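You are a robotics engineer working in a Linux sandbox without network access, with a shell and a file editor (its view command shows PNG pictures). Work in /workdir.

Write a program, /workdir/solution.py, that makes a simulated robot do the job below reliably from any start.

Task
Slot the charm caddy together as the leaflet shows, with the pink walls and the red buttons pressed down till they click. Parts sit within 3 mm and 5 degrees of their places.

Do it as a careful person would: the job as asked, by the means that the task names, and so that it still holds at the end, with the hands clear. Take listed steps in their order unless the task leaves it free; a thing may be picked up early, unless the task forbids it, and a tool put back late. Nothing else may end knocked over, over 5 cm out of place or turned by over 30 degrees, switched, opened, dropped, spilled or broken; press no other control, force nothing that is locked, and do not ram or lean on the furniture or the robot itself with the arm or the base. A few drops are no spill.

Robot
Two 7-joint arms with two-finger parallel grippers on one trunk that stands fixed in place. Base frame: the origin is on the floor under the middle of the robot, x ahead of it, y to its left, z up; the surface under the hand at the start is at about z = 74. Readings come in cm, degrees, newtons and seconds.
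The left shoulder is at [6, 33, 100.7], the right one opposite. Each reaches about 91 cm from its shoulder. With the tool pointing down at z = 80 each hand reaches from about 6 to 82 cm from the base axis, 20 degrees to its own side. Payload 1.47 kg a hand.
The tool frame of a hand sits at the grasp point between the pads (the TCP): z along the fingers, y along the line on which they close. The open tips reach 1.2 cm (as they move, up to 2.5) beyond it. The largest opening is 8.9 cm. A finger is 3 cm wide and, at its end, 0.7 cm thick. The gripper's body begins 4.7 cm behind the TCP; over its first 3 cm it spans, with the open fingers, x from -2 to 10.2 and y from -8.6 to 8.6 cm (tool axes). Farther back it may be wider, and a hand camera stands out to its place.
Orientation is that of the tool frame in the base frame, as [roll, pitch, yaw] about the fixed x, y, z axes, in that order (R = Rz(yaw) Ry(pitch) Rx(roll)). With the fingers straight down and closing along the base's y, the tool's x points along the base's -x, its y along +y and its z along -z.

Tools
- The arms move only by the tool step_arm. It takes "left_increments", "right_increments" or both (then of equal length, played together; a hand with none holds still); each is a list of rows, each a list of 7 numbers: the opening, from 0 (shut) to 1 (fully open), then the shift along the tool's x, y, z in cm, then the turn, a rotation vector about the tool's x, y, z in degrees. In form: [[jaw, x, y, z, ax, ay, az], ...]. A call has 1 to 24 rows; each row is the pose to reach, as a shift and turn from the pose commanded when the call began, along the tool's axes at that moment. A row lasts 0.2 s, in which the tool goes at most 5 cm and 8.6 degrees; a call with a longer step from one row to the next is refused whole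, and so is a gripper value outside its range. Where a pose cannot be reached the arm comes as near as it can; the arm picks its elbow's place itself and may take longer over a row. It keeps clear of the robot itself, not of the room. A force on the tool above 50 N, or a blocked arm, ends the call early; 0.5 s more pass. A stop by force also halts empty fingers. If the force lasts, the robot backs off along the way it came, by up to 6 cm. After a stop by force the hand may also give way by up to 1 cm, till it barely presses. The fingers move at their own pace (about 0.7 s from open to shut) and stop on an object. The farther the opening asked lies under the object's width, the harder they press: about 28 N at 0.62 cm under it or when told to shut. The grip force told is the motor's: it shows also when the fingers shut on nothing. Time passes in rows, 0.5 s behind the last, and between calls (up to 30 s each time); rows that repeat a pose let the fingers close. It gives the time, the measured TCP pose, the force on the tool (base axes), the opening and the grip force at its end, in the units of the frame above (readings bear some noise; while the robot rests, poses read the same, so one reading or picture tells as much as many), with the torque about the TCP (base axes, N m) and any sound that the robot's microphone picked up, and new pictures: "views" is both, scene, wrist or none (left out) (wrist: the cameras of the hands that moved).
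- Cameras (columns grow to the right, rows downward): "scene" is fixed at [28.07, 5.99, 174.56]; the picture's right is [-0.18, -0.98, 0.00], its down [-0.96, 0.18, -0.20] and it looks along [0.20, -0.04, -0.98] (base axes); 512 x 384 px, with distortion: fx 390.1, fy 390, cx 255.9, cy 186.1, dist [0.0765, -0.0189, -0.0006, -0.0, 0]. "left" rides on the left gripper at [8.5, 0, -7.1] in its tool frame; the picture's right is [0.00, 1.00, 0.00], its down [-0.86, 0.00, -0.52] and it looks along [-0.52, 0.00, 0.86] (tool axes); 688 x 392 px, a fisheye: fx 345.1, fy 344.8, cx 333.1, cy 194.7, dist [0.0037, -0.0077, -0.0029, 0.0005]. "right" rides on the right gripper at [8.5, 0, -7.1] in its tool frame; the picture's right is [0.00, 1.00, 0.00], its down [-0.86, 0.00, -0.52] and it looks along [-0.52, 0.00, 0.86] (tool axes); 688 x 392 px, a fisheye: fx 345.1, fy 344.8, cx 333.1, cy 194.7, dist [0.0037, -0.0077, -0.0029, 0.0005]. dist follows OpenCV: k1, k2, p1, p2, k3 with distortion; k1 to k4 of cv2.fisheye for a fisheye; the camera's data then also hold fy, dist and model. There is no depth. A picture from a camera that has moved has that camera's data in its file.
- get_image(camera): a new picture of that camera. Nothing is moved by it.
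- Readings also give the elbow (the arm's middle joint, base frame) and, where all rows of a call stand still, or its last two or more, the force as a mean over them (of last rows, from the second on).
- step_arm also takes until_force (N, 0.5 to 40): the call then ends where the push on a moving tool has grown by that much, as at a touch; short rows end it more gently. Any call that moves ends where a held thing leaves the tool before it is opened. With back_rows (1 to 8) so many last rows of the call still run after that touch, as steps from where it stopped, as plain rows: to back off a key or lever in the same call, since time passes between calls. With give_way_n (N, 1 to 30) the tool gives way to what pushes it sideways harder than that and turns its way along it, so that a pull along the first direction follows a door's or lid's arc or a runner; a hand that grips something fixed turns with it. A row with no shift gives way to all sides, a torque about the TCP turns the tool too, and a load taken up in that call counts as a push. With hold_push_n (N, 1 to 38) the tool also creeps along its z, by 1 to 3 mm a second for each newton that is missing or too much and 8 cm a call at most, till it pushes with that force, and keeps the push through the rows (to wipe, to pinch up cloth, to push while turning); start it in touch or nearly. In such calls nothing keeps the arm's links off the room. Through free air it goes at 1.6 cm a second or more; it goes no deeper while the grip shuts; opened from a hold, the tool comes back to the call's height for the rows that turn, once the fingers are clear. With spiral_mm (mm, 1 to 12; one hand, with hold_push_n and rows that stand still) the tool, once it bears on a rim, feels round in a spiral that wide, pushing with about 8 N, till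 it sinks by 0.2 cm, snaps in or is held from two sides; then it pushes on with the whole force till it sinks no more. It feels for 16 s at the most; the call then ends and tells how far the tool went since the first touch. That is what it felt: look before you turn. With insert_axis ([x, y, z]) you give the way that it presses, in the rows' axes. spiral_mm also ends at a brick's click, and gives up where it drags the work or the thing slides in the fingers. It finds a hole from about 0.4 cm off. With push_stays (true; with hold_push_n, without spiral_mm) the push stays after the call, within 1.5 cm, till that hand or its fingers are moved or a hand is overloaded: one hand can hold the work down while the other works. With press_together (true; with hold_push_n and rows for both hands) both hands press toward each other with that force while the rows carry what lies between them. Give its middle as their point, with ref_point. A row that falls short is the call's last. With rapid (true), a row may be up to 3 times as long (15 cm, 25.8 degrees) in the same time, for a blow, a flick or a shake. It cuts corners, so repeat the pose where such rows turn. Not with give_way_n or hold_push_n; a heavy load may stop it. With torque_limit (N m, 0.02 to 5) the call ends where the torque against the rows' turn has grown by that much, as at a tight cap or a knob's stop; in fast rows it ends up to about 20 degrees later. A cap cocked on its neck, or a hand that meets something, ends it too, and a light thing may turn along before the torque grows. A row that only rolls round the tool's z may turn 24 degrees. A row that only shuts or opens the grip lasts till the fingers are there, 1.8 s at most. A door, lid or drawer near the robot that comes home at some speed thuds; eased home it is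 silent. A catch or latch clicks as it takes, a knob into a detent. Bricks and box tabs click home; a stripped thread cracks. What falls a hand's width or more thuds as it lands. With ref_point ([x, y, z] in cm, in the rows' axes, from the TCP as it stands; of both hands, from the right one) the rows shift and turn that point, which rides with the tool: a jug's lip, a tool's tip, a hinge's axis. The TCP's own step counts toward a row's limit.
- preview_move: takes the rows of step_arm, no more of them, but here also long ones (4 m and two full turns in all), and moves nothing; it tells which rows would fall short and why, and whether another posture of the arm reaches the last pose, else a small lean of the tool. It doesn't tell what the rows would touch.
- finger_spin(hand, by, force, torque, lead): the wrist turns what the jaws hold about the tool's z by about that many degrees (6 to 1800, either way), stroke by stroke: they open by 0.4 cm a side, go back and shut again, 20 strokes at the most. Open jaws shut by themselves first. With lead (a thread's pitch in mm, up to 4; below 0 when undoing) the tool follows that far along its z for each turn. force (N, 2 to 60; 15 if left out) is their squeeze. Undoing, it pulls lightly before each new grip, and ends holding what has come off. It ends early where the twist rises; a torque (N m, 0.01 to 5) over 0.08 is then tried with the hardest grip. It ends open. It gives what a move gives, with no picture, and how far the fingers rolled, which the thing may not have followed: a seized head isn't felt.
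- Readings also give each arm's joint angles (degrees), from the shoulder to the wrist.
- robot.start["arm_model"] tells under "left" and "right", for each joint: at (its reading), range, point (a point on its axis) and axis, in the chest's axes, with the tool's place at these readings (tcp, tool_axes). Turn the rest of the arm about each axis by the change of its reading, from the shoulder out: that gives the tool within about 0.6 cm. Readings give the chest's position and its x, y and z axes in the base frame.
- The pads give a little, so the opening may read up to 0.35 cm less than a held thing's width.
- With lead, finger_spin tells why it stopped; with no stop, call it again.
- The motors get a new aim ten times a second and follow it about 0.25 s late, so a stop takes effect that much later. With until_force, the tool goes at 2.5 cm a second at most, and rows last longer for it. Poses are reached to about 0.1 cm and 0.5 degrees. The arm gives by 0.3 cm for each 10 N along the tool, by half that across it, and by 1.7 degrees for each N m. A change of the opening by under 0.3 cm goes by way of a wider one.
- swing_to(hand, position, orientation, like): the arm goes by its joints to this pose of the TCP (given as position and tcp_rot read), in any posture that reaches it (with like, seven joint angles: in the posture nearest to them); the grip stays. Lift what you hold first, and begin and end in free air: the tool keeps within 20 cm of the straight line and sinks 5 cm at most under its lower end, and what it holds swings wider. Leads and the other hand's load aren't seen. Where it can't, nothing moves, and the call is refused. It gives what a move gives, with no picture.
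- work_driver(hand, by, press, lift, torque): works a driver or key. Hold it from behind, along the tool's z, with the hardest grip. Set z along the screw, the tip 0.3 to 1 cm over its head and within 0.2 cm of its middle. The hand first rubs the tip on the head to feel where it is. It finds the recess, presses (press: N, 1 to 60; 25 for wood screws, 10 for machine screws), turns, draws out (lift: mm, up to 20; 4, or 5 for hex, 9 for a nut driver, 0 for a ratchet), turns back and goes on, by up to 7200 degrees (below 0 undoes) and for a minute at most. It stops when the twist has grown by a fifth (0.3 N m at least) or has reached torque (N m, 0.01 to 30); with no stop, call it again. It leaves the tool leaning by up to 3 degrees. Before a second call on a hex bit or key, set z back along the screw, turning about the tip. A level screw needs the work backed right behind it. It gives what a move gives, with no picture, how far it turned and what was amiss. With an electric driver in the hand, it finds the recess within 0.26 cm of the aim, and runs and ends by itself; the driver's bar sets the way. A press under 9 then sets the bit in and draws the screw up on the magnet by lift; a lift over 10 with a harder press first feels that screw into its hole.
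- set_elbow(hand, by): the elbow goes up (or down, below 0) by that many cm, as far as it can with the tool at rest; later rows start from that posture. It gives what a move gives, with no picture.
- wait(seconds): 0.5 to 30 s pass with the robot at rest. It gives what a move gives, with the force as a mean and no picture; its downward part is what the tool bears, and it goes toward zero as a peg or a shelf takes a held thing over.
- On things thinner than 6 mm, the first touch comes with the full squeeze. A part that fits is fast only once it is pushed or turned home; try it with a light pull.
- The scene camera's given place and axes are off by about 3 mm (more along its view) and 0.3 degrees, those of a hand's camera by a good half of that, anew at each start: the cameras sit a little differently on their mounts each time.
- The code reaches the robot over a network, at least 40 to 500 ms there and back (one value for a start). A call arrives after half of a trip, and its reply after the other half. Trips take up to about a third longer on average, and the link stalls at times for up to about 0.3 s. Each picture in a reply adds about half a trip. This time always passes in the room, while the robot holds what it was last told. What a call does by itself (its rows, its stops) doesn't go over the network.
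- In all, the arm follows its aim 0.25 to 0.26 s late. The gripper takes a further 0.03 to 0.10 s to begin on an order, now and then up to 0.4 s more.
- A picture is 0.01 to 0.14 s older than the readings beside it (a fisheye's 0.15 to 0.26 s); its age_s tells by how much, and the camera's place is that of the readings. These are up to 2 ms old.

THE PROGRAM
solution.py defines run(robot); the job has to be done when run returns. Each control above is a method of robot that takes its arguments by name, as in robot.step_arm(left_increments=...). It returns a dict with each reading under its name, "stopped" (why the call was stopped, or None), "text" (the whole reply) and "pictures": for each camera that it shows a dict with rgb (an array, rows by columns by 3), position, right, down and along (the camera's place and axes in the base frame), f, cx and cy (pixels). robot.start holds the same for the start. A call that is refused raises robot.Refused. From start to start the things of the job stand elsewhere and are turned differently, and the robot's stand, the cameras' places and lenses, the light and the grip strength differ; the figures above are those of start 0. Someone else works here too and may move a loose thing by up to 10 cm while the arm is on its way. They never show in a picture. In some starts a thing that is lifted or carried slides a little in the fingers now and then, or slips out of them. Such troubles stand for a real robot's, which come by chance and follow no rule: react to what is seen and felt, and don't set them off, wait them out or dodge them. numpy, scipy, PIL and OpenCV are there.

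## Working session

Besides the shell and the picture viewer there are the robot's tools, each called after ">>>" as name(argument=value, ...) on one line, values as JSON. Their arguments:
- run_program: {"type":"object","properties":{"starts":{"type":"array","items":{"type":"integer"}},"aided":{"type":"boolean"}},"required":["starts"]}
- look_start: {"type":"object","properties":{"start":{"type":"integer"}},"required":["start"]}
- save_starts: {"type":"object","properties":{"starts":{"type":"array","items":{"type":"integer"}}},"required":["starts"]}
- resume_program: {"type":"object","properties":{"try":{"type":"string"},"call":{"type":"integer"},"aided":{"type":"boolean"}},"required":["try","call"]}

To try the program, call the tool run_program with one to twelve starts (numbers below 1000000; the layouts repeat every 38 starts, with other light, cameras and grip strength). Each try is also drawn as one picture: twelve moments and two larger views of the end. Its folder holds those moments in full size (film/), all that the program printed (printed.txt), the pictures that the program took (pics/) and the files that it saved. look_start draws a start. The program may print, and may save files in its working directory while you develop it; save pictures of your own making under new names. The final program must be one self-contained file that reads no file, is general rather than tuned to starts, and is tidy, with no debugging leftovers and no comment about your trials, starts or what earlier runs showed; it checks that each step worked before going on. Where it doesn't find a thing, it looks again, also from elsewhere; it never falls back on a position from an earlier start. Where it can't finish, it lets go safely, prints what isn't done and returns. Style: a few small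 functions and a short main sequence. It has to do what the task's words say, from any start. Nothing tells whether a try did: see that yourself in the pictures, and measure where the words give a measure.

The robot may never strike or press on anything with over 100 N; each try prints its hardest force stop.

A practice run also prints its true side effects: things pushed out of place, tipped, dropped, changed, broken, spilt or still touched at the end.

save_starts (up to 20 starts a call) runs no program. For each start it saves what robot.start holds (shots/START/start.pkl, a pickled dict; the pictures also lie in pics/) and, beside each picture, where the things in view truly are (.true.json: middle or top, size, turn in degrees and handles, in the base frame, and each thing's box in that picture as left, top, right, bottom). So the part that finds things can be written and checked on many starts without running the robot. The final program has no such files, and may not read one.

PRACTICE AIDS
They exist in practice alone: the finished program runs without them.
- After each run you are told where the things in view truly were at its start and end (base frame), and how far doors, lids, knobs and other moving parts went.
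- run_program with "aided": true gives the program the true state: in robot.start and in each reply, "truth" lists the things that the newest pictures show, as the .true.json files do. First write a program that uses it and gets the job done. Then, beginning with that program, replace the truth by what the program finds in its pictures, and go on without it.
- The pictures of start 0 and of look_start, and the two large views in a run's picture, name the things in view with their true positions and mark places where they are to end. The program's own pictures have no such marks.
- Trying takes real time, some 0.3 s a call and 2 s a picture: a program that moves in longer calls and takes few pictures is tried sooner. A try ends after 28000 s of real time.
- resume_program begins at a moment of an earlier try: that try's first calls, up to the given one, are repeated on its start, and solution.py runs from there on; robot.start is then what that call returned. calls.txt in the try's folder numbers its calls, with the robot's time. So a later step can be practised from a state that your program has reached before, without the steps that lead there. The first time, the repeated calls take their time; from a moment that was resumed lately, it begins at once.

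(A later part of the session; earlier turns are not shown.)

```bash
cd /workdir && wc -l src/*.py && cat src/a_geom.py && cat build.sh bx.sh
```

```text
  187 src/a_geom.py
  340 src/b_vision.py
  158 src/c_arm.py
  227 src/d_plan.py
  532 src/e_steps.py
 1444 total
"""Slot the charm caddy together: long walls, divider, end walls, handle bar, buttons.

Lengths are in cm, angles in degrees, poses are 4 x 4 matrices in the base frame.
A part's frame has its origin at the middle of its foot, x along it and z up.
"""
from contextlib import suppress
from copy import copy
from functools import lru_cache
from itertools import product

import cv2
import numpy as np
from scipy import ndimage
from scipy.optimize import least_squares
from scipy.spatial.transform import Rotation

TABLE = 74.0
UP = np.array([0.0, 0.0, 1.0])


class Trouble(Exception):
    """A step did not work out."""


class Dropped(Trouble):
    """The held part has left the fingers."""

    def __init__(self, arm, part):
        super().__init__(f"the {part.shape.name} slipped out of the fingers")
        self.arm, self.part = arm, part


# ---------------------------------------------------------------- poses

def pose(place=(0, 0, 0), yaw=0.0, pitch=0.0, roll=0.0):
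    T = np.eye(4)
    T[:3, :3] = Rotation.from_euler("xyz", [roll, pitch, yaw], degrees=True).as_matrix()
    T[:3, 3] = place
    return T


def apply(T, points):
    return np.asarray(points, float) @ T[:3, :3].T + T[:3, 3]


def shifted(T, by):
    T = T.copy()
    T[:3, 3] += by
    return T


def inv(T):
    return np.linalg.inv(T)


def yaw_of(T):
    return np.degrees(np.arctan2(-T[0, 1], T[1, 1]))


def turn_of(T):
    return Rotation.from_matrix(T[:3, :3]).as_rotvec(degrees=True)


def twist(values):
    """The pose of a shift and a rotation vector."""
    T = pose(values[:3])
    T[:3, :3] = Rotation.from_rotvec(values[3:6], degrees=True).as_matrix()
    return T


def norm(v, axis=-1):
    return np.linalg.norm(v, axis=axis)


def unit(v):
    return v / (norm(v)[..., None] + 1e-12)


# ---------------------------------------------------------------- the kit

def mirrored(half):
    return list(half) + [(-u, v) for u, v in half[::-1] if u != 0]


def rounded(half_x, half_y, radius, centre=(0, 0), steps=5):
    ring = []
    for k, (sx, sy) in enumerate([(1, 1), (-1, 1), (-1, -1), (1, -1)]):
        for a in np.radians(90 * k + 90 * (np.arange(steps) + 0.5) / steps):
            ring.append((centre[0] + sx * (half_x - radius) + radius * np.cos(a),
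                         centre[1] + sy * (half_y - radius) + radius * np.sin(a)))
    return ring


def subdivided(ring, step):
    ring = np.asarray(ring, float)
    return np.vstack([np.linspace(a, b, int(norm(b - a) / step) + 1, endpoint=False)
                      for a, b in zip(ring, np.roll(ring, -1, 0))])


class Shape:
    """A coloured plate: a counter-clockwise outline with holes, standing or lying."""

    def __init__(self, name, colour, outline, holes, thickness, standing):
        self.name, self.colour, self.thickness, self.standing = name, colour, thickness, standing
        axes = np.array([[1.0, 0, 0], [0, 0, 1], [0, -1, 0]]) if standing else np.eye(3)
        lift = np.zeros(3) if standing else UP * thickness / 2
        rings = [outline] + [hole[::-1] for hole in holes]
        self.half = axes[2] * thickness / 2
        self.rings = [subdivided(ring, 1.5) @ axes[:2] + lift for ring in rings]
        self.corners = np.vstack([self.rings[0] + self.half, self.rings[0] - self.half])
        self.height = self.corners[:, 2].max()
        self.middle, self.extent = UP * self.height / 2, self.corners[:, :2].max(0)
        edges = [e for ring in rings for e in self._edges(np.asarray(ring) @ axes[:2] + lift)]
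        self.points, self.tangents, self.faces_a, self.faces_b = np.array(edges).transpose(1, 0, 2)

    def _edges(self, ring):
        """Points on the convex edges, each with its direction and its two faces' normals."""
        across = unit(self.half)
        for before, a, b in zip(np.roll(ring, 1, 0), ring, np.roll(ring, -1, 0)):
            side, last = np.cross(unit(b - a), across), np.cross(unit(a - before), across)
            count = max(1, round(norm(b - a) / 0.25))
            for i, sign in product(range(count), (1, -1)):
                yield a + (b - a) * (i + 0.5) / count + sign * self.half, unit(b - a), side, sign * across
            if np.cross(last, side) @ across > 0:
                for s in np.linspace(-0.6, 0.6, 4):
                    yield a + s * self.half, across, last, side


def notch(x, mouth, end):
    return [(x + 0.36, mouth), (x + 0.36, end), (x - 0.36, end), (x - 0.36, mouth)]


CROSS_FOOT = notch(4.0, 0, 2.5)[::-1] + [(5.6, 0)]
HEART = mirrored([(0, 5.3), (1.05, 6.35), (1.2, 7.1), (0.95, 7.7), (0.5, 7.85), (0, 7.4)])
FLOOR = Shape("floor", "teal", rounded(9.0, 5.8, 0.8),
              [rounded(1.26, 0.36, 0.01, c, 1) for c in product((-3.6, 3.6), (-4.0, 4.0))], 1.0, False)
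LONG_WALL = Shape("long wall", "pink", mirrored(
    [(2.4, 0.9), (2.4, 0), (4.8, 0), (4.8, 0.9), (8.8, 0.9), (8.8, 5.9)]
    + notch(7.2, 5.9, 3.4) + notch(0, 5.9, 3.4)[:2]), [], 0.6, True)
DIVIDER = Shape("divider", "yellow", mirrored(CROSS_FOOT + [(5.6, 5.0)]), [], 0.6, True)
END_WALL = Shape("end wall", "blue", mirrored(
    CROSS_FOOT + [(5.6, 5.5), (1.4, 10.4), (0.3, 10.4), (0.3, 11.8), (0.1, 12.1)]), [HEART], 0.6, True)
BAR = Shape("handle bar", "green", rounded(8.8, 1.3, 1.2),
            [rounded(0.37, 0.37, 0.37, (x, 0), 2) for x in (-7.2, 7.2)], 1.0, False)
BUTTON = Shape("button", "red", rounded(1.05, 1.05, 1.05), [], 1.4, False)
LONG_RACK = Shape("rack", None, rounded(7.5, 4.7, 0.01, steps=1), [], 3.0, False)
END_RACK = Shape("rack", None, rounded(6.0, 7.2, 0.01, steps=1), [], 3.0, False)


class Part:
    """A thing on the table. Its group lists what moves with it; under `above` it is hidden."""

    def __init__(self, shape, T, above=0.0):
        self.shape, self.T, self.above, self.group = shape, T, above, [self]
        self.handled = False

    @property
    def place(self):
        return self.T[:3, 3]

    @property
    def middle(self):
        return apply(self.T, self.shape.middle)

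    @property
    def upright(self):
        return self.T[2, 2] > 0.75

    def join(self, group):
        self.group.remove(self)
        self.group = group
        group.append(self)


def grouped(*parts):
    for part in parts[1:]:
        part.join(parts[0].group)
    return parts[0].group


def copies(parts, motion=np.eye(4)):
    return [Part(part.shape, motion @ part.T, part.above) for part in parts]


def move_group(group, motion):
    for part in group:
        part.T = motion @ part.T
#!/bin/sh
# build.sh [final]  : final = without the development wrappers
cd /workdir; cat src/[a-z]_*.py > solution.py
[ "$1" = final ] || cat > /tmp/tail.py <<X


import io as _io, contextlib as _cl
_run2 = run
def run(robot):
    buf = open('log.txt', 'w')
    try:
        with _cl.redirect_stdout(buf): _run2(robot)
    finally:
        buf.close(); print(''.join(l for l in open('log.txt') if not l[:6].strip().replace('.', '').isdigit())[-300:])
X
[ "$1" = final ] || cat dev/debug.py /tmp/tail.py >> solution.py
python3 -m py_compile solution.py
#!/bin/sh
# bx.sh extra files : development build with test rigs
cd /workdir; ./build.sh; cat src/[a-z]_*.py dev/debug.py "$@" /tmp/tail.py > solution.py; python3 -m py_compile solution.py
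```

```bash
cd /workdir && cat src/b_vision.py
```

```text
# ---------------------------------------------------------------- seeing

HUES = {"red": (0, 10, 0.25), "yellow": (49, 9, 0.42), "green": (125, 28, 0.14),
        "teal": (178, 20, 0.16), "blue": (224, 20, 0.22), "pink": (334, 15, 0.16)}
WORK_AREA = np.array([[26.0, -52.0], [92.0, 56.0]])


class View:
    """A picture with its camera; mount corrects the camera's given pose."""

    def __init__(self, picture, mount=None):
        self.picture = picture
        self.given = pose(picture["position"])
        self.given[:3, :3] = np.transpose([picture[k] for k in ("right", "down", "along")])
        self.camera = self.given if mount is None else self.given @ mount
        rgb = picture["rgb"].astype(np.float32) / 255
        value = rgb.max(2)
        grey = rgb[(value > 0.25) & (value < 0.96) & (np.ptp(rgb, axis=2) < 0.2 * value)]
        if len(grey) > 500:
            rgb /= np.median(grey / grey.mean(1, keepdims=True), 0)
        self.hue, self.saturation, self.value = cv2.split(cv2.cvtColor(rgb, cv2.COLOR_RGB2HSV))
        self.size = np.array(self.hue.shape[::-1])
        self.ignored = np.zeros(self.hue.shape, np.uint8)
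        self._chroma = {}

    def project(self, points, camera=None):
        p, k = self.picture, self.picture["dist"]
        local = apply(inv(self.camera if camera is None else camera), points)
        r = norm(local[..., :2]) + 1e-9
        t = np.arctan2(r, local[..., 2])
        if p["model"] == "fisheye":
            t = np.minimum(t, 1.6)
            radius = t * np.polyval([k[3], k[2], k[1], k[0], 1], t * t)
        else:
            t = np.tan(np.minimum(t, 0.95))
            radius = t * np.polyval([k[4], k[1], k[0], 1], t * t)
        return local[..., :2] * (radius / r)[..., None] * [p["f"], p["fy"]] + [p["cx"], p["cy"]]

    def on_plane(self, pixel, z):
        """Where a pixel's ray meets the level z."""
        p = self.picture
        offset = (np.asarray(pixel) - [p["cx"], p["cy"]]) / [p["f"], p["fy"]]
        t = np.linspace(0, 1.4, 60)
        rays = np.stack([np.sin(t), 0 * t, np.cos(t)], 1)
        t = np.interp(norm(offset), (self.project(rays, np.eye(4))[:, 0] - p["cx"]) / p["f"], t)
        ray = self.camera[:3, :3] @ np.append(unit(offset) * np.sin(t), np.cos(t))
        return self.camera[:3, 3] + ray * (z - self.camera[2, 3]) / min(ray[2], -1e-3)

    def shows(self, pixels, margin=2):
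        return np.all((pixels >= margin) & (pixels < self.size - 1 - margin), axis=-1)

    def chroma(self, colour):
        """How strongly each pixel has one of the kit's colours."""
        if colour not in self._chroma:
            hue, width, _ = HUES[colour]
            off = np.abs((self.hue - hue + 180) % 360 - 180)
            self._chroma[colour] = np.clip((width - off) / 5 + 0.5, 0, 1) * self.saturation * self.value
        return self._chroma[colour]

    def mask(self, colour):
        return self.chroma(colour) > np.maximum(0.06, HUES[colour][2] * self.value)

    def outline(self, parts):
        """The pixels that the parts cover."""
        image = np.zeros(self.hue.shape, np.uint8)
        for part in parts:
            faces = []
            for sign in (1, -1):
                rings = [apply(part.T, ring + sign * part.shape.half) for ring in part.shape.rings]
                rings = [np.maximum(ring, [-np.inf, -np.inf, part.above]) for ring in rings]
                faces.append([np.rint(self.project(ring) * 8).astype(np.int32) for ring in rings])
                cv2.fillPoly(image, faces[-1], 1, shift=3)
            for a, b in zip(*faces):
                for quad in np.stack([a, np.roll(a, 1, 0), np.roll(b, 1, 0), b], 1):
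                    cv2.fillConvexPoly(image, quad, 1, shift=3)
        return image

    def ignoring(self, parts):
        """The same view, without the edges on and around some parts."""
        view = copy(self)
        view.ignored = cv2.dilate(self.outline(parts), np.ones((5, 5)))
        return view

    def edges(self, part, reach):
        """Points of a part's silhouette, the pixels where its colour ends near them, and the normals there."""
        shape, local = part.shape, apply(inv(part.T), self.camera[:3, 3])
        sight = local - shape.points
        rim = np.sum(sight * shape.faces_a, 1) * np.sum(sight * shape.faces_b, 1) < 0
        points = apply(part.T, shape.points)
        pixels = self.project(points)
        rim &= self.shows(pixels, 4) & (points[:, 2] > part.above)
        points, pixels = points[rim], pixels[rim]
        if not len(points):
            return points, pixels, pixels

        def seen(direction):
            return self.project(points + 0.02 * direction[rim] @ part.T[:3, :3].T) - pixels

        normals = unit(seen(shape.tangents))[:, ::-1] * [1, -1]
        normals *= np.sign(np.sum(normals * seen(shape.faces_a + shape.faces_b), 1))[:, None]
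        steps = np.arange(-reach - 2, reach + 2.1, 0.5)
        line = (pixels[:, None] + normals[:, None] * steps[:, None]).astype(np.float32)
        profile = cv2.remap(self.chroma(shape.colour), line, None, cv2.INTER_LINEAR, borderMode=cv2.BORDER_REPLICATE)
        inside, outside = profile[:, :-8], profile[:, 8:]
        fall = profile[:, 3:-5] - profile[:, 5:-3]
        merit = fall / (inside + 0.05) * (inside > 0.07) * (outside < 0.35 * inside)
        merit *= np.exp(-0.5 * (steps[4:-4] / reach) ** 2)
        best, rows = merit.argmax(1), np.arange(len(points))
        window = profile[rows[:, None], best[:, None] + np.arange(9)]
        share = np.clip((window - window[:, -1:]) / (window[:, :1] - window[:, -1:] + 1e-6), 0, 1)
        offset = steps[best] + 0.5 * (share.sum(1) - 0.5)
        pixels = pixels + normals * offset[:, None]
        good = (merit[rows, best] > 0.08) & (ndimage.map_coordinates(self.ignored, pixels.T[::-1], order=0) == 0)
        return points[good], pixels[good], normals[good]


def coloured(parts, colour=None):
    return [part for part in parts if part.shape.colour and colour in (None, part.shape.colour)]


def rim_of(view, parts):
    """The parts' pixels and a thin band around them."""
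    body = view.outline(parts)
    width = int(np.clip(np.sqrt(body.sum()) / 10, 2, 6))
    band = cv2.dilate(body, np.ones((3, 3)), iterations=width + 1) - cv2.dilate(body, np.ones((3, 3)))
    return body > 0, band > 0


def match(parts, view, others=()):
    """Near 1 where the view shows the parts as posed; None if they are hidden."""
    counts = np.zeros(5)
    for colour in {part.shape.colour for part in coloured(parts)}:
        lead, mask = coloured(parts, colour), view.mask(colour)
        body, band = rim_of(view, lead)
        clear = (view.value > 0.16) & (view.outline([p for p in coloured([*parts, *others]) if p not in lead]) == 0)
        clear[body & mask] = True
        counts += [np.sum(area) for area in (body, body & clear, body & mask, band & clear, band & clear & mask)]
    whole, inside, inside_hits, outside, outside_hits = counts
    if inside < max(12, 0.2 * whole) or not outside:
        return None
    return inside_hits / inside - outside_hits / outside


def edge_gaps(found, reach, motion, mount=None):
    """How far, in pixels, the model's edges lie from those found in the pictures; stray ones count for less."""
    gaps = np.concatenate([
        np.sum((view.project(apply(motion, points), None if mount is None else view.given @ mount) - pixels) * normals, 1)
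        for view, points, pixels, normals in found])
    scale = max(0.6, reach / 3)
    return scale * np.sign(gaps) * np.sqrt(np.log1p((gaps / scale) ** 2))


LEVEL = (30, 30, 0, 0, 0, 90)


def fit(parts, views, reaches=(10, 5, 2.5, 2), play=LEVEL):
    """Move the parts as one until their edges lie on the pictures' edges; returns how many do.

    play: how far they may shift along and turn about the first part's axes.
    """
    free = np.flatnonzero(play[:5] if parts[0].shape is BUTTON else play)
    spread, moved, close = np.array(play, float)[free], np.zeros(len(free)), 0
    for reach in reaches:
        frame = parts[0].T
        found = [(view, *view.edges(part, reach)) for view in views for part in coloured(parts)]
        if sum(len(item[1]) for item in found) < 10:
            return 0

        def motion(values):
            return frame @ twist(values @ np.eye(6)[free]) @ inv(frame)

        result = least_squares(lambda x: np.append(edge_gaps(found, reach, motion(x)), (moved + x) / spread),
                               0 * moved, max_nfev=15, ftol=1e-4)
        moved, close = moved + result.x, int(np.sum(np.abs(result.fun[:-len(free)]) < 0.7))
        move_group(parts, motion(result.x))
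    return close


def fit_mount(parts, views):
    """Find how a hand's camera sits from several views of the same parts; also returns the share of edges that agree."""
    mount = np.zeros(6)
    for reach in (12, 6, 3, 2, 2):
        frame = parts[0].T
        found = [(view, *view.edges(part, reach)) for view in views for part in coloured(parts)]

        def motion(x):
            return frame @ pose((x[6], x[7], 0), x[8]) @ inv(frame)

        result = least_squares(lambda x: np.append(edge_gaps(found, reach, motion(x), twist(x)) + x[9], x[:6] / 0.1),
                               np.append(mount, np.zeros(4)), max_nfev=20, ftol=1e-4)
        mount = result.x[:6]
        move_group(parts, motion(result.x))
        for view in views:
            view.camera = view.given @ twist(mount)
    return twist(mount), np.mean(np.abs(result.fun) < 0.7)


def search(group, view):
    """Look for a group all over a view; returns the motions that may take it there."""
    trial = copies(group)
    shape = group[0].shape
    lead = coloured(trial, shape.colour)
    middle = np.mean([part.place for part in lead], 0)
    level = (max(lead[0].above, middle[2]) + middle[2] + shape.height) / 2
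    mask = view.mask(shape.colour)
    _, _, stats, centres = cv2.connectedComponentsWithStats(mask.astype(np.uint8))
    found = []

    def put(place, yaw):
        for part, real in zip(trial, group):
            part.T = pose(place * [1, 1, 0], yaw) @ shifted(real.T, -middle * [1, 1, 0])

    for area, centre in zip(stats[1:, 4], centres[1:]):
        seed = view.on_plane(centre, level)
        if area < 10 or np.any(seed[:2] < WORK_AREA[0]) or np.any(seed[:2] > WORK_AREA[1]):
            continue
        put(seed, 0)
        if not 0.08 < area / (view.outline(lead).sum() + 1) < 8:
            continue
        guesses = []
        for yaw in [0] if shape is BUTTON else range(-84, 90, 12):
            put(seed, yaw)
            body, band = rim_of(view, lead)
            if not body.any() or not band.any():
                continue
            x, y, w, h = cv2.boundingRect((body | band).astype(np.uint8))
            kernel = (body / body.sum() - band / band.sum())[y:y + h, x:x + w].astype(np.float32)
            pad = max(w, h) // 2
            window = np.pad(mask, pad)[y:y + h + 2 * pad, x:x + w + 2 * pad].astype(np.float32)
            _, merit, _, at = cv2.minMaxLoc(cv2.matchTemplate(window, kernel, cv2.TM_CCORR))
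            guesses.append((merit, view.on_plane(centre + at - pad, level), yaw))
        merit, place, yaw = max(guesses, key=lambda guess: guess[0], default=(0, None, 0))
        if merit > 0.25:
            put(place, yaw)
            scale = 25 / max(25, norm(place - view.camera[:3, 3]))
            fit(trial, [view], (2 + round(12 * scale), 2 + round(4 * scale), 2))
            found.append(trial[0].T @ inv(group[0].T))
    return found


def find(group, views, others=(), taken=()):
    """Put a group where the views together show it best, away from taken places; False if they don't show it."""
    best, best_merit = None, 0.45
    for motion in [motion for view in views for motion in search(group, view)]:
        trial = copies(group, motion)
        if any(norm(trial[0].place[:2] - place[:2]) < 1.5 for place in taken):
            continue
        merits = []
        for view in views:
            seen = copies(trial)
            fit(seen, [view], (4, 2), (0.5, 0.5, 0, 0, 0, 2))
            merits.append(match(seen, view, others))
        merits = sorted(merit for merit in merits if merit is not None)[-2:]
        merit = np.sum(merits) / (len(merits) + 0.15) if merits else 0
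        if merit > best_merit:
            best, best_merit = motion, merit
    if best is not None:
        move_group(group, best)
        fit(group, views, (4, 2))
    return best is not None


def likely_poses(shape, views, near, rng):
    """Poses near a place in which a part would fill its colour's patches, from a random search."""
    images = [np.where(view.ignored, 0.4, view.mask(shape.colour)) for view in views]

    def seen(points):
        return sum(ndimage.map_coordinates(image, np.moveaxis(view.project(points), -1, 0)[::-1], order=0, cval=0.4)
                   for view, image in zip(views, images))

    grid = np.mgrid[-24:24:0.8, -24:24:0.8, 0.4:15:0.8].reshape(3, -1).T + [*near[:2], TABLE]
    votes = seen(grid)
    weights = np.exp(1.5 * votes) * (votes >= 0.6 * votes.max())
    places = rng.choice(grid, 9000, p=weights / weights.sum())
    rolls = rng.choice([0, 45, 90, 90, 135] if shape.standing else [0], len(places))
    turns = Rotation.from_euler("xz", np.stack([rolls, rng.uniform(0, 360, len(places))], 1), degrees=True)
    rim = rng.permutation(len(shape.points))[:50]
    outline = (shape.points[rim] - shape.middle) * (shape.half == 0)
    for spread in (1.0, 0.8, 0.6, 0.4, 0.25, 0.15):
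        probes = outline + np.multiply.outer([-1, 1], shape.faces_a[rim]) * min(0.35 + spread, shape.height / 2)
        values = seen(np.einsum("nij,skj->nski", turns.as_matrix(), probes) + places[:, None, None]).mean(2)
        best = np.argsort(values[:, 1] - values[:, 0])[:round(60 * spread)]
        found = [twist([*place, *turn]) @ pose(-shape.middle)
                 for place, turn in zip(places[best], turns[best].as_rotvec(degrees=True))]
        best = np.repeat(best, 2000 // len(best))
        steps = rng.normal(size=(len(best), 6)) * rng.uniform(0, spread, (len(best), 1)) * tumble(shape)
        places, turns = places[best] + steps[:, :3] / 2, turns[best] * Rotation.from_rotvec(steps[:, 3:] / 2, degrees=True)
    return found


def tumble(shape):
    """How far a fallen part's pose is in doubt."""
    return 3, 3, 3, 30 * shape.standing, 30 * (shape is not BUTTON), 30


def in_rack(part, others):
    return any(not rack.shape.colour and np.all(np.abs(apply(inv(rack.T), part.middle)[:2]) < rack.shape.extent)
               for rack in others)


def find_fallen(part, views, others, near):
    """Put a part that may lie anyhow where the views show it; False if they don't."""
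    views = [view.ignoring(coloured(others, part.shape.colour)) for view in views]
    best, best_merit, rng = None, 0.5, np.random.default_rng(0)
    for T in [part.T] + [T for _ in range(2) for T in likely_poses(part.shape, views, near, rng)[::4]]:
        trial = Part(part.shape, T)
        trial.above = TABLE + 3 if trial.shape.standing and T[2, 2] > 0.6 and in_rack(trial, others) else 0
        fit([trial], views, (8, 4, 2), tumble(part.shape))
        merits = sorted(merit for merit in (match([trial], view, others) for view in views) if merit is not None)
        merits = merits[len(merits) // 3:]
        if sum(merits) / (len(merits) + 0.3) > best_merit and trial.middle[2] > TABLE - 0.5:
            best, best_merit = trial, sum(merits) / (len(merits) + 0.3)
    if best:
        part.T, part.above = best.T, best.above
    return best is not None


def hollowness(button, views):
    """How much darker than its rim the middle of a button's foot looks; None if no view shows the foot."""
    ring = np.array([(np.cos(a), np.sin(a), 0) for a in np.radians(range(0, 360, 30))])
    contrasts = []
    for view in views:
        inner, outer = [view.project(apply(button.T, np.vstack([r * ring for r in radii])))
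                        for radii in ((0.1, 0.25), (0.6, 0.75))]
        if unit(button.place - view.camera[:3, 3]) @ button.T[:3, 2] > 0.35 and view.shows(outer).all():
            inner, outer = [ndimage.map_coordinates(view.value, pixels.T[::-1], order=1) for pixels in (inner, outer)]
            contrasts.append(1 - np.percentile(inner, 30) / (np.median(outer) + 0.01))
    return np.median(contrasts) if contrasts else None


def read_attitude(button, views):
    """Tell from close views whether a button stands, lies on its side or lies on its head."""
    trials = [Part(BUTTON, pose(button.middle, yaw, 0, roll) @ pose(-BUTTON.middle))
              for yaw, roll in [(0, 0)] + [(yaw, 90) for yaw in range(0, 180, 10)]]
    best = max(trials, key=lambda trial: fit([trial], views, (4, 2), (1, 1, 1, 0, 0, 0)) * (1.1 if trial.upright else 1))
    ends = [best, Part(BUTTON, best.T @ pose(2 * BUTTON.middle, roll=180))]
    contrasts = [hollowness(end, views) for end in ends]
    button.T = ends[np.argmax([0.2 if contrast is None else contrast for contrast in contrasts])].T
```

```bash
cd /workdir && cat src/c_arm.py src/d_plan.py
```

```text
# ---------------------------------------------------------------- the arms

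DOWN = np.diag([-1.0, 1.0, -1.0, 1.0])
FULL_GAP = 8.9
FAR_REACH = 63.6


def tool(place, yaw=0.0, lean=0.0):
    """A tool pose with the fingers down; a negative lean turns them away from the camera's side."""
    return pose(place, yaw, lean) @ DOWN


def lean_of(T):
    return np.degrees(np.arcsin(T[2, 0]))


def raised(T, by):
    """A tool pose drawn back, as nearly upward as a part between the fingers allows."""
    return shifted(T, by * unit(UP - T[2, 1] * T[:3, 1]))


def tip_length(gap):
    return 2.5 - 1.3 * (gap / FULL_GAP) ** 3


@lru_cache(None)
def hand_points(gap):
    """Points on the underside of the fingers, the linkage, the body and the camera (tool frame)."""
    wide, tip = 0.37 * (gap - 1.4), tip_length(gap)
    rows = [(1.5, gap / 2 + 0.2, tip), (1.5, gap / 2 + 0.8, tip), (1.5, gap / 2 + 1.3, 1.0), (1.5, gap / 2 + 1.4, -1.2),
            (1.4, 3.3 + wide, -2.8), (0.8, 4.0 + wide, -3.1), (0.8, 4.7 + wide, -3.4), (0.8, 5.3 + wide, -3.7),
            (0.8, 5.8 + wide, -4.0), (2.3, 0.7, -4.4), (2.3, 2.0, -4.4), (2.3, 3.5, -4.4), (2.3, 4.6, -4.7),
            (3.2, 0.8, -6.0), (3.2, 2.5, -6.0), (3.0, 5.2, -6.0), (4.0, 0.8, -7.7), (3.8, 2.5, -7.7),
            (4.5, 0.8, -9.4), (4.2, 2.5, -9.4), (4.6, 1.0, -11.5)]
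    points = [(x * half, side * y, z) for half, y, z in rows for x in (-1, -0.5, 0, 0.5, 1) for side in (-1, 1)]
    camera = [(x, y, z) for x, z in ((5.0, -9.5), (7.6, -7.2), (9.3, -6.0), (11.2, -8.5)) for y in (-1.8, -0.6, 0.6, 1.8)]
    return np.array(points + camera)


class Arm:
    def __init__(self, cell, name):
        self.cell, self.name = cell, name
        self.side = 1 if name == "left" else -1
        self.shoulder = np.array(cell.reply["chest position"]) + cell.robot.start["arm_model"][name]["point"][0]
        self.opening, self.mount = FULL_GAP, None
        self.held, self.grip, self.width = None, None, None

    def read(self, what):
        return self.cell.reply[f"{self.name}_{what}"]

    @property
    def T(self):
        roll, pitch, yaw = self.read("tcp_rot")
        return pose(self.read("position"), yaw, pitch, roll)

    def stretch(self, T):
        """The distance from the shoulder to the wrist with the tool at T (or at each of several poses)."""
        axis = T[..., :3, 2]
        back = self.shoulder - T[..., :3, 3] + 24.7 * axis
        along = np.sum(back * axis, -1)
        return np.hypot(along, np.sqrt(np.maximum(0, norm(back) ** 2 - along ** 2)) - 7.6)

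    def footprint(self, T):
        """Points along the arm as seen from above, with the tool at T."""
        wrist = T[:2, 3] - 24.7 * T[:2, 2]
        return np.vstack([np.linspace(self.shoulder[:2], wrist, 12), T[:2, 3]])

    def bearing(self, place):
        return np.degrees(np.arctan2(place[1] - self.shoulder[1], place[0] - self.shoulder[0]))

    def wrist_turn(self, T):
        """How far the last joint is wound: its range runs from about 5 to 355."""
        return (self.side * (yaw_of(T) - self.bearing(T[:3, 3] - 24.7 * T[:3, 2]))) % 360

    def wrist_bend(self, T):
        """Roughly how far the wrist is bent down; on its way through 0 the forearm may spin over."""
        wrist = T[:3, 3] - 24.7 * T[:3, 2] - self.shoulder
        outward = np.degrees(np.arctan2(T[:2, 2] @ unit(wrist[:2]), -T[2, 2]))
        return 0.72 * norm(wrist[:2]) + 1.66 * wrist[2] - outward - 3

    @property
    def spun_over(self):
        return abs(self.read("joint angles")[4]) > 110

    def within_reach(self, T):
        """T, drawn toward the shoulder if it lies too far out."""
        for _ in range(6):
            inward = unit((self.shoulder - T[:3, 3] + 24.7 * T[:3, 2]) * [1, 1, 0])
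            T = shifted(T, inward * max(0, self.stretch(T) - FAR_REACH))
        return T

    def play(self, poses, **options):
        """One call that takes the tool through the poses; returns why it was stopped, if it was."""
        now = inv(self.T)
        rows = np.array([[self.opening / FULL_GAP, *(now @ T)[:3, 3], *turn_of(now @ T)] for T in poses])
        self.cell.call("step_arm", **{f"{self.name}_increments": rows.tolist()}, views="none", **options)
        if self.held and abs(self.read("finger_gap") - self.width) > 0.4:
            part, self.held = self.held, None
            raise Dropped(self, part)
        return self.cell.reply["stopped"]

    def line(self, goal, step):
        """Poses from here to goal, turning the way that the last joint allows."""
        start = self.T
        wound = self.wrist_turn(start)
        wound += 360 * round((self.read("joint angles")[6] + 180 - wound) / 360)
        expected = self.side * (self.wrist_turn(goal) - wound)
        turn = yaw_of(goal) - yaw_of(start)
        turn = (turn + 180) % 360 - 180
        if norm(goal[:3, 3] - start[:3, 3]) > 12 or abs(turn) > 15:
            turn += 360 * round((expected - turn) / 360)
        leans = [turn_of(pose(yaw=-yaw_of(T)) @ T @ DOWN) for T in (start, goal)]
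        count = max(norm(goal[:3, 3] - start[:3, 3]) / step, abs(turn) / 7.5) + norm(leans[1] - leans[0]) / 7.5
        poses = []
        for s in np.linspace(0, 1, int(count) + 2)[1:]:
            lean = twist(np.append(np.zeros(3), (1 - s) * leans[0] + s * leans[1]))
            T = pose((1 - s) * start[:3, 3] + s * goal[:3, 3], yaw_of(start) + s * turn) @ lean @ DOWN
            poses.append(self.within_reach(T))
        return poses

    def move(self, goal, step=2.5, **options):
        """Go to goal in a straight line; False if the hand met something or fell short."""
        for _ in range(8):
            poses = self.line(goal, step)
            poses += poses[-1:] * 2
            stopped = self.play(poses[:24], **options)
            if stopped and "left the tool" not in stopped:
                return False
            if not stopped and len(poses) <= 24:
                break
        miss = inv(poses[-1]) @ self.T
        return norm(miss[:3, 3]) < 2.5 and norm(turn_of(miss)) < 10

    def raise_elbow(self):
        """Bring the elbow back up if it has wandered to one side."""
        out = unit((self.T[:3, 3] - 24.7 * self.T[:3, 2] - self.shoulder) * [1, 1, 0])
        if abs(np.cross(out, UP) @ (self.read("elbow") - self.shoulder)) > 13:
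            self.cell.call("set_elbow", hand=self.name, by=20)

    def load(self):
        """The weight that the tool bears."""
        self.cell.call("wait", seconds=1.5)
        return -self.read("mean force")[2]

    def shift(self, by, step=1.5, **options):
        return self.move(shifted(self.T, by), step, **options)

    def draw_back(self, by, step=1.5):
        return self.move(raised(self.T, by), step)

    def set_opening(self, gap):
        self.opening = gap
        self.play([self.T] * 2)

    def look(self):
        return View(self.cell.picture(self.name), self.mount)


# ---------------------------------------------------------------- planning

class Kind:
    """How one kind of part is gripped and where it belongs on the floor."""

    def __init__(self, seats, entry, width, opening, grip_height, grip_depth, clicks=False):
        self.seats, self.entry, self.width, self.opening = seats, entry, width, opening
        self.grip_height, self.grip_depth, self.clicks = grip_height, grip_depth, clicks


KINDS = {
    LONG_WALL: Kind([pose((0, y, 0.1)) for y in (-4, 4)], 0.9, 0.6, 2.6, 4.4, 1.5, clicks=True),
    DIVIDER: Kind([pose((0, 0, 1), 90)], 5.0, 0.6, 2.1, 4.15, 0.85),
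    END_WALL: Kind([pose((x, 0, 1), 90) for x in (-7.2, 7.2)], 5.0, 0.6, 2.6, 9.0, 1.5),
    BAR: Kind([pose((0, 0, 11.4))], 1.8, 2.6, 4.4, 0.0, 0.0),
    BUTTON: Kind([pose((x, 0, 12.4)) for x in (-7.2, 7.2)], 0.8, 2.1, 4.0, 0.0, 0.0, clicks=True),
}
LEANS = (0, -10, 10, -20, 20, -27, 27, -34, 34, -41, 41)


def tips_at(point, yaw, lean, gap, sideways=0.0):
    """The tool pose whose fingertips' edge passes through a point."""
    T = tool(point, yaw, lean)
    return shifted(T, -T[:3, :3] @ [sideways, 0, tip_length(gap)])


def grasps(shape):
    """Tool poses in a part's frame that grip it, each with a cost."""
    kind = KINDS[shape]
    for yaw, lean in product(range(0, 360, 20 if shape is BUTTON else 180), LEANS):
        sin, cos = np.sin(np.radians(lean)), np.cos(np.radians(lean))
        cost = (lean / 30) ** 2 + 0.3 * (lean < -10)
        if shape.standing:
            for offset in (0.0, 1.0) if shape is DIVIDER else (0.0,):
                axis = tool((0, 0, 0), yaw, lean)[:3, 2]
                middle = UP * kind.grip_height - offset * np.sign(axis[0] * abs(lean)) * np.array([1, 0, 0])
                yield tips_at(middle + axis * kind.grip_depth / cos, yaw, lean, kind.width), cost + 0.2 * offset
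        elif abs(lean) <= 27:
            sideways = -0.6 * np.sign(lean)
            height = 0.15 + (1.3 - abs(sideways)) * abs(sin)
            for along in (0.0, -2.0, 2.0, -3.5, 3.5) if shape is BAR else (0.0,):
                yield (tips_at(np.array([along, 0, height]), yaw, lean, kind.width, sideways),
                       4 * cost + 0.3 * abs(sideways) + 0.15 * along ** 2)


def edge_grasps(shape):
    """Tool poses in a lying wall's frame, just over two opposite edges or its peg, each with a cost."""
    for roll, yaw, lean in product((90, -90), (0, 180), LEANS[:7]):
        flat, sin = pose(UP * shape.thickness / 2, roll=roll), abs(np.sin(np.radians(lean)))
        if shape is END_WALL:
            spots = [((0, 0, 12.15), 90, 0.0)] if abs(lean) <= 10 else []
        else:
            out = 6.6 if shape is LONG_WALL else 3.2
            spots = [((x, 0, shape.height - 2.5), 0, 0.0 if x else 1.0) for x in (-out, 0, out)]
        for point, turn, cost in spots:
            T = tips_at(apply(flat, point) + UP * (0.5 + 1.3 * sin), yaw + turn, lean, edge_width(shape))
            yield inv(flat) @ T, cost + (lean / 10) ** 2


def edge_width(shape):
    return 0.6 if shape is END_WALL else 5.0


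def corner_grasps(shape):
    """Tool poses in a wall's frame for taking it from the other hand, each with a cost."""
    for side, yaw, lean in product((-1, 0, 1), (0, 180), (0, -20, 20, -45, 45)):
        T = tips_at(np.array([side * (shape.extent[0] - 2), 0, 3.3]), yaw, lean, shape.thickness)
        palm = apply(T, [(x, 0, -3.5) for x in range(-3, 4)])
        if T[0, 2] * side <= 0 and np.all(palm[:, 2] > np.interp(np.abs(palm[:, 0]), (0, 6), (shape.height, 5.9))):
            yield T, abs(side) + (lean / 30) ** 2 + (lean < 0)


def tipping_grasps(button):
    """Leaning tool poses in a tipped button's frame; leaning the other way brings it nearer to upright."""
    axis = button.T[:3, 2]
    on_side = abs(axis[2]) < 0.5
    foot = button.middle - UP * (1.05 if on_side else 0.7)
    heading = np.degrees(np.arctan2(axis[1], axis[0]))
    for yaw, lean in [(heading, 35), (heading + 180, -35)] if on_side else product(range(0, 360, 20), (35, -35)):
        yield inv(button.T) @ tips_at(foot + UP * 0.55, yaw, lean, 2.1, -0.6 * np.sign(lean)), 0.0


def clearance(points, obstacles):
    """The least distance from the points to obstacles that reach down to the table."""
    near = obstacles[norm(obstacles[:, :2] - points[:, :2].mean(0)) < 16]
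    gaps = points[:, None] - near
    gaps[..., 2] = np.maximum(gaps[..., 2], 0)
    return norm(gaps).min(initial=10.0)


def reach_cost(arm, T, lift):
    """0 for a comfortable pose, over 20 for one out of reach."""
    turn, tilt = arm.wrist_turn(T), np.degrees(np.arccos(np.clip(-T[2, 2], -1, 1)))
    return (5 * max(0, arm.stretch(T) - 62) ** 2 + 0.3 * max(0, arm.stretch(shifted(T, UP * lift)) - 63) ** 2
            + (max(0, 25 + 25 * abs(T[2, 1]) - min(turn, 360 - turn)) / 5) ** 2
            + min(8, (max(0, 10 - arm.wrist_bend(T)) / 8) ** 2) + (max(0, tilt - 46) / 4) ** 2)


def pose_cost(cell, arm, T, gap, obstacles, lift=8):
    cost = reach_cost(arm, T, lift)
    if cost < 200:
        points = apply(T, hand_points(gap))
        free = clearance(points, obstacles)
        behind = np.min(cell.back + 0.55 * (points[:, 2] - TABLE) - points[:, 0])
        cost += 40 * max(0, 0.9 - free) ** 2 + 0.3 * max(0, 2.5 - free) + min(6.0, 0.5 * max(0, 1 - behind) ** 2)
        cost += 10 * max(0, TABLE + 1 - points[-16:, 2].min())
    return cost


def choose(cell, part, options, goals, gap, avoid=()):
    """The best (arm, tool pose in the part's frame, goal) for taking a part to one of some goals."""
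    here = cell.obstacles([part] if part.shape.colour else part.group)
    best, least = None, np.inf
    for (grasp, cost), arm in product(sorted(options, key=lambda option: option[1]), cell.arms):
        T = part.T @ grasp
        cost += 0.02 * max(0, 5 - arm.side * T[1, 3])
        cost += sum(15 for other, failed in avoid if other is arm and norm(turn_of(inv(failed) @ T)) < 25)
        if cost + reach_cost(arm, T, 8) < least:
            cost += pose_cost(cell, arm, T, gap, here, 13 if part.shape is DIVIDER else 8)
            for goal in goals:
                total = cost + 0.002 * abs(arm.wrist_turn(goal @ grasp) - arm.wrist_turn(T))
                total += pose_cost(cell, arm, goal @ grasp, gap, here) if total < least else 0
                if total < least:
                    best, least = (arm, grasp, goal), total
    return best


def lookout(cell, arm, place):
    """A pose from which an arm's camera sees the face of a part at place, clear of the other arm."""
    obstacles, busy = cell.obstacles(), cell.other(arm).footprint(cell.other(arm).T)

    def cost(T):
        facing = abs(unit(T[:2, 2]) @ place[:2, 1])
        apart = norm(arm.footprint(T)[:, None] - busy).min()
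        return pose_cost(cell, arm, T, FULL_GAP, obstacles, 0) + 12 * (1 - facing) ** 2 + 0.3 * max(0, 23 - apart) ** 2

    return min((tool(apply(pose((*place[:2, 3], 98), yaw), (-25, 0, 0)), yaw, -27) for yaw in range(0, 360, 10)), key=cost)


def meeting(cell, giver):
    """How the other hand takes a wall over: the wall's pose, and that hand's pose in the wall's frame."""
    taker, giving = cell.other(giver), inv(giver.grip)
    hand = apply(giving, hand_points(giver.width))
    options = []
    for grasp, cost in corner_grasps(giver.held.shape):
        cost += 3 * max(0, 3.5 - norm(apply(grasp, hand_points(3.0))[:, None] - hand).min()) ** 2
        across, up = unit(grasp[:3, 2] - giving[:3, 2]), -unit(grasp[:3, 2] + giving[:3, 2])
        between = pose(grasp[:3, 3])
        between[:3, :3] = np.transpose([np.cross(across, up), across, up])
        for yaw in range(-40, 41, 10):
            T = pose((52, 0, 100), 90 + 90 * taker.side + yaw) @ inv(between)
            options.append((cost + (yaw / 30) ** 2 + reach_cost(giver, T @ giving, 0) + reach_cost(taker, T @ grasp, 0), T, grasp))
    return min(options, key=lambda option: option[0])[1:]


def free_place(cell, arm, attitude):
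    """Where the held part can be set down in an attitude, with room around it."""
    shape, obstacles = arm.held.shape, cell.obstacles()
    rest = shifted(attitude, -apply(attitude, shape.middle))
    rest[2, 3] += TABLE - apply(rest, shape.corners)[:, 2].min()
    spots = np.array([pose((x, y, 0), yaw) for x, y in product(range(38, 72, 2), range(-24, 32, 2))
                      if cv2.pointPolygonTest(cell.bench, (x, y), True) > 0.3 * shape.extent[0] for yaw in range(0, 360, 30)])
    tall = np.vstack([obstacles[obstacles[:, 2] > TABLE + 5], (0, 0, 0)])
    costs = 0.3 * np.maximum(0, 5 - room(spots, shape, obstacles)) ** 2 + 0.1 * np.maximum(0, 8 - room(spots, shape, tall)) ** 2
    costs += 0.05 * norm(spots[:, :2, 3] - (52, 0)) + [reach_cost(arm, spot @ rest @ inv(arm.grip), 6) for spot in spots]
    best = min(np.argsort(costs)[:60], key=lambda i: costs[i] + pose_cost(cell, arm, spots[i] @ rest @ inv(arm.grip), 3.0, obstacles))
    return spots[best] @ rest


def turns(shape):
    """The ways round that a part fits its seat."""
    return [pose(yaw=yaw) for yaw in range(0, 360, 30 if shape is BUTTON else 180)]


def open_seats(cell, shape):
    """The seats (in the floor's frame) that no part fills yet."""
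    filled = [part.place for part in cell.floor.group if part.shape is shape]
    return [seat for seat in KINDS[shape].seats
            if all(norm(apply(cell.floor.T, seat[:3, 3]) - place) > 2 for place in filled)]


def floor_cost(cell, floors):
    """For each floor pose, how much leaning and stretching the hands need to fill its seats."""
    left, right = cell.arms
    cost = 0
    for shape, arms in ((LONG_WALL, [left]), (END_WALL, [right]), (BAR, cell.arms)):
        options = [(grasp, price) for grasp, price in grasps(shape) if abs(yaw_of(grasp)) < 90]
        for seat in KINDS[shape].seats:
            cost += np.min([price + np.maximum(0, arm.stretch(floors @ shifted(seat, UP * 6) @ grasp) - 61) ** 2
                            for grasp, price in options for arm in arms], 0)
    return cost


def room(poses, shape, obstacles):
    """For each level pose of a shape, the distance from its rim to the nearest obstacle."""
    points = np.unique(np.round(obstacles[:, :2] * 2) / 2, axis=0)
    beyond = [np.maximum(np.abs(poses[:, :2, i] @ points.T - np.sum(poses[:, :2, i] * poses[:, :2, 3], 1)[:, None]) - half, 0)
              for i, half in enumerate(shape.extent)]
    return np.hypot(*beyond).min(1)


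def floor_goal(cell):
    """The best place that the floor can slide to."""
    floor = cell.floor
    obstacles = cell.obstacles(floor.group)
    steps = np.array([(0, 0, 0)] + [(x - floor.place[0], y - floor.place[1], turn) for x, y, turn in product(
        np.arange(54, 76, 1.5), np.arange(-12, 18, 1.5), range(-75, 76, 15))])

    def slid(steps):
        floors = np.tile(floor.T, (len(steps), 1, 1))
        floors[:, :3, :3] = Rotation.from_euler("z", steps[:, 2:], degrees=True).as_matrix() @ floor.T[:3, :3]
        floors[:, :2, 3] += steps[:, :2]
        return floors

    margin = min(1.2, 0.8 * room(floor.T[None], FLOOR, obstacles)[0])
    for share in np.linspace(1, 0.1, 10):
        steps = steps[room(slid(steps * share), FLOOR, obstacles) >= margin]
    floors = slid(steps)
    tall = obstacles[obstacles[:, 2] > TABLE + 7.5]
    cost = floor_cost(cell, floors) + 1.0 * np.any(steps, 1) + 0.01 * norm(steps[:, :2]) + 0.003 * np.abs(steps[:, 2])
    cost += 0.1 * np.maximum(0, 3 - room(floors, FLOOR, obstacles)) ** 2 + 0.03 * np.maximum(0, 7 - room(floors, FLOOR, tall)) ** 2
    for shape, needed in ((BAR, 8.0), (BUTTON, 4.0)):
        for part in cell.loose(shape):
            cost += 0.2 * np.maximum(0, needed - room(floors, FLOOR, part.place[None])) ** 2
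    return floors[cost.argmin()]
```

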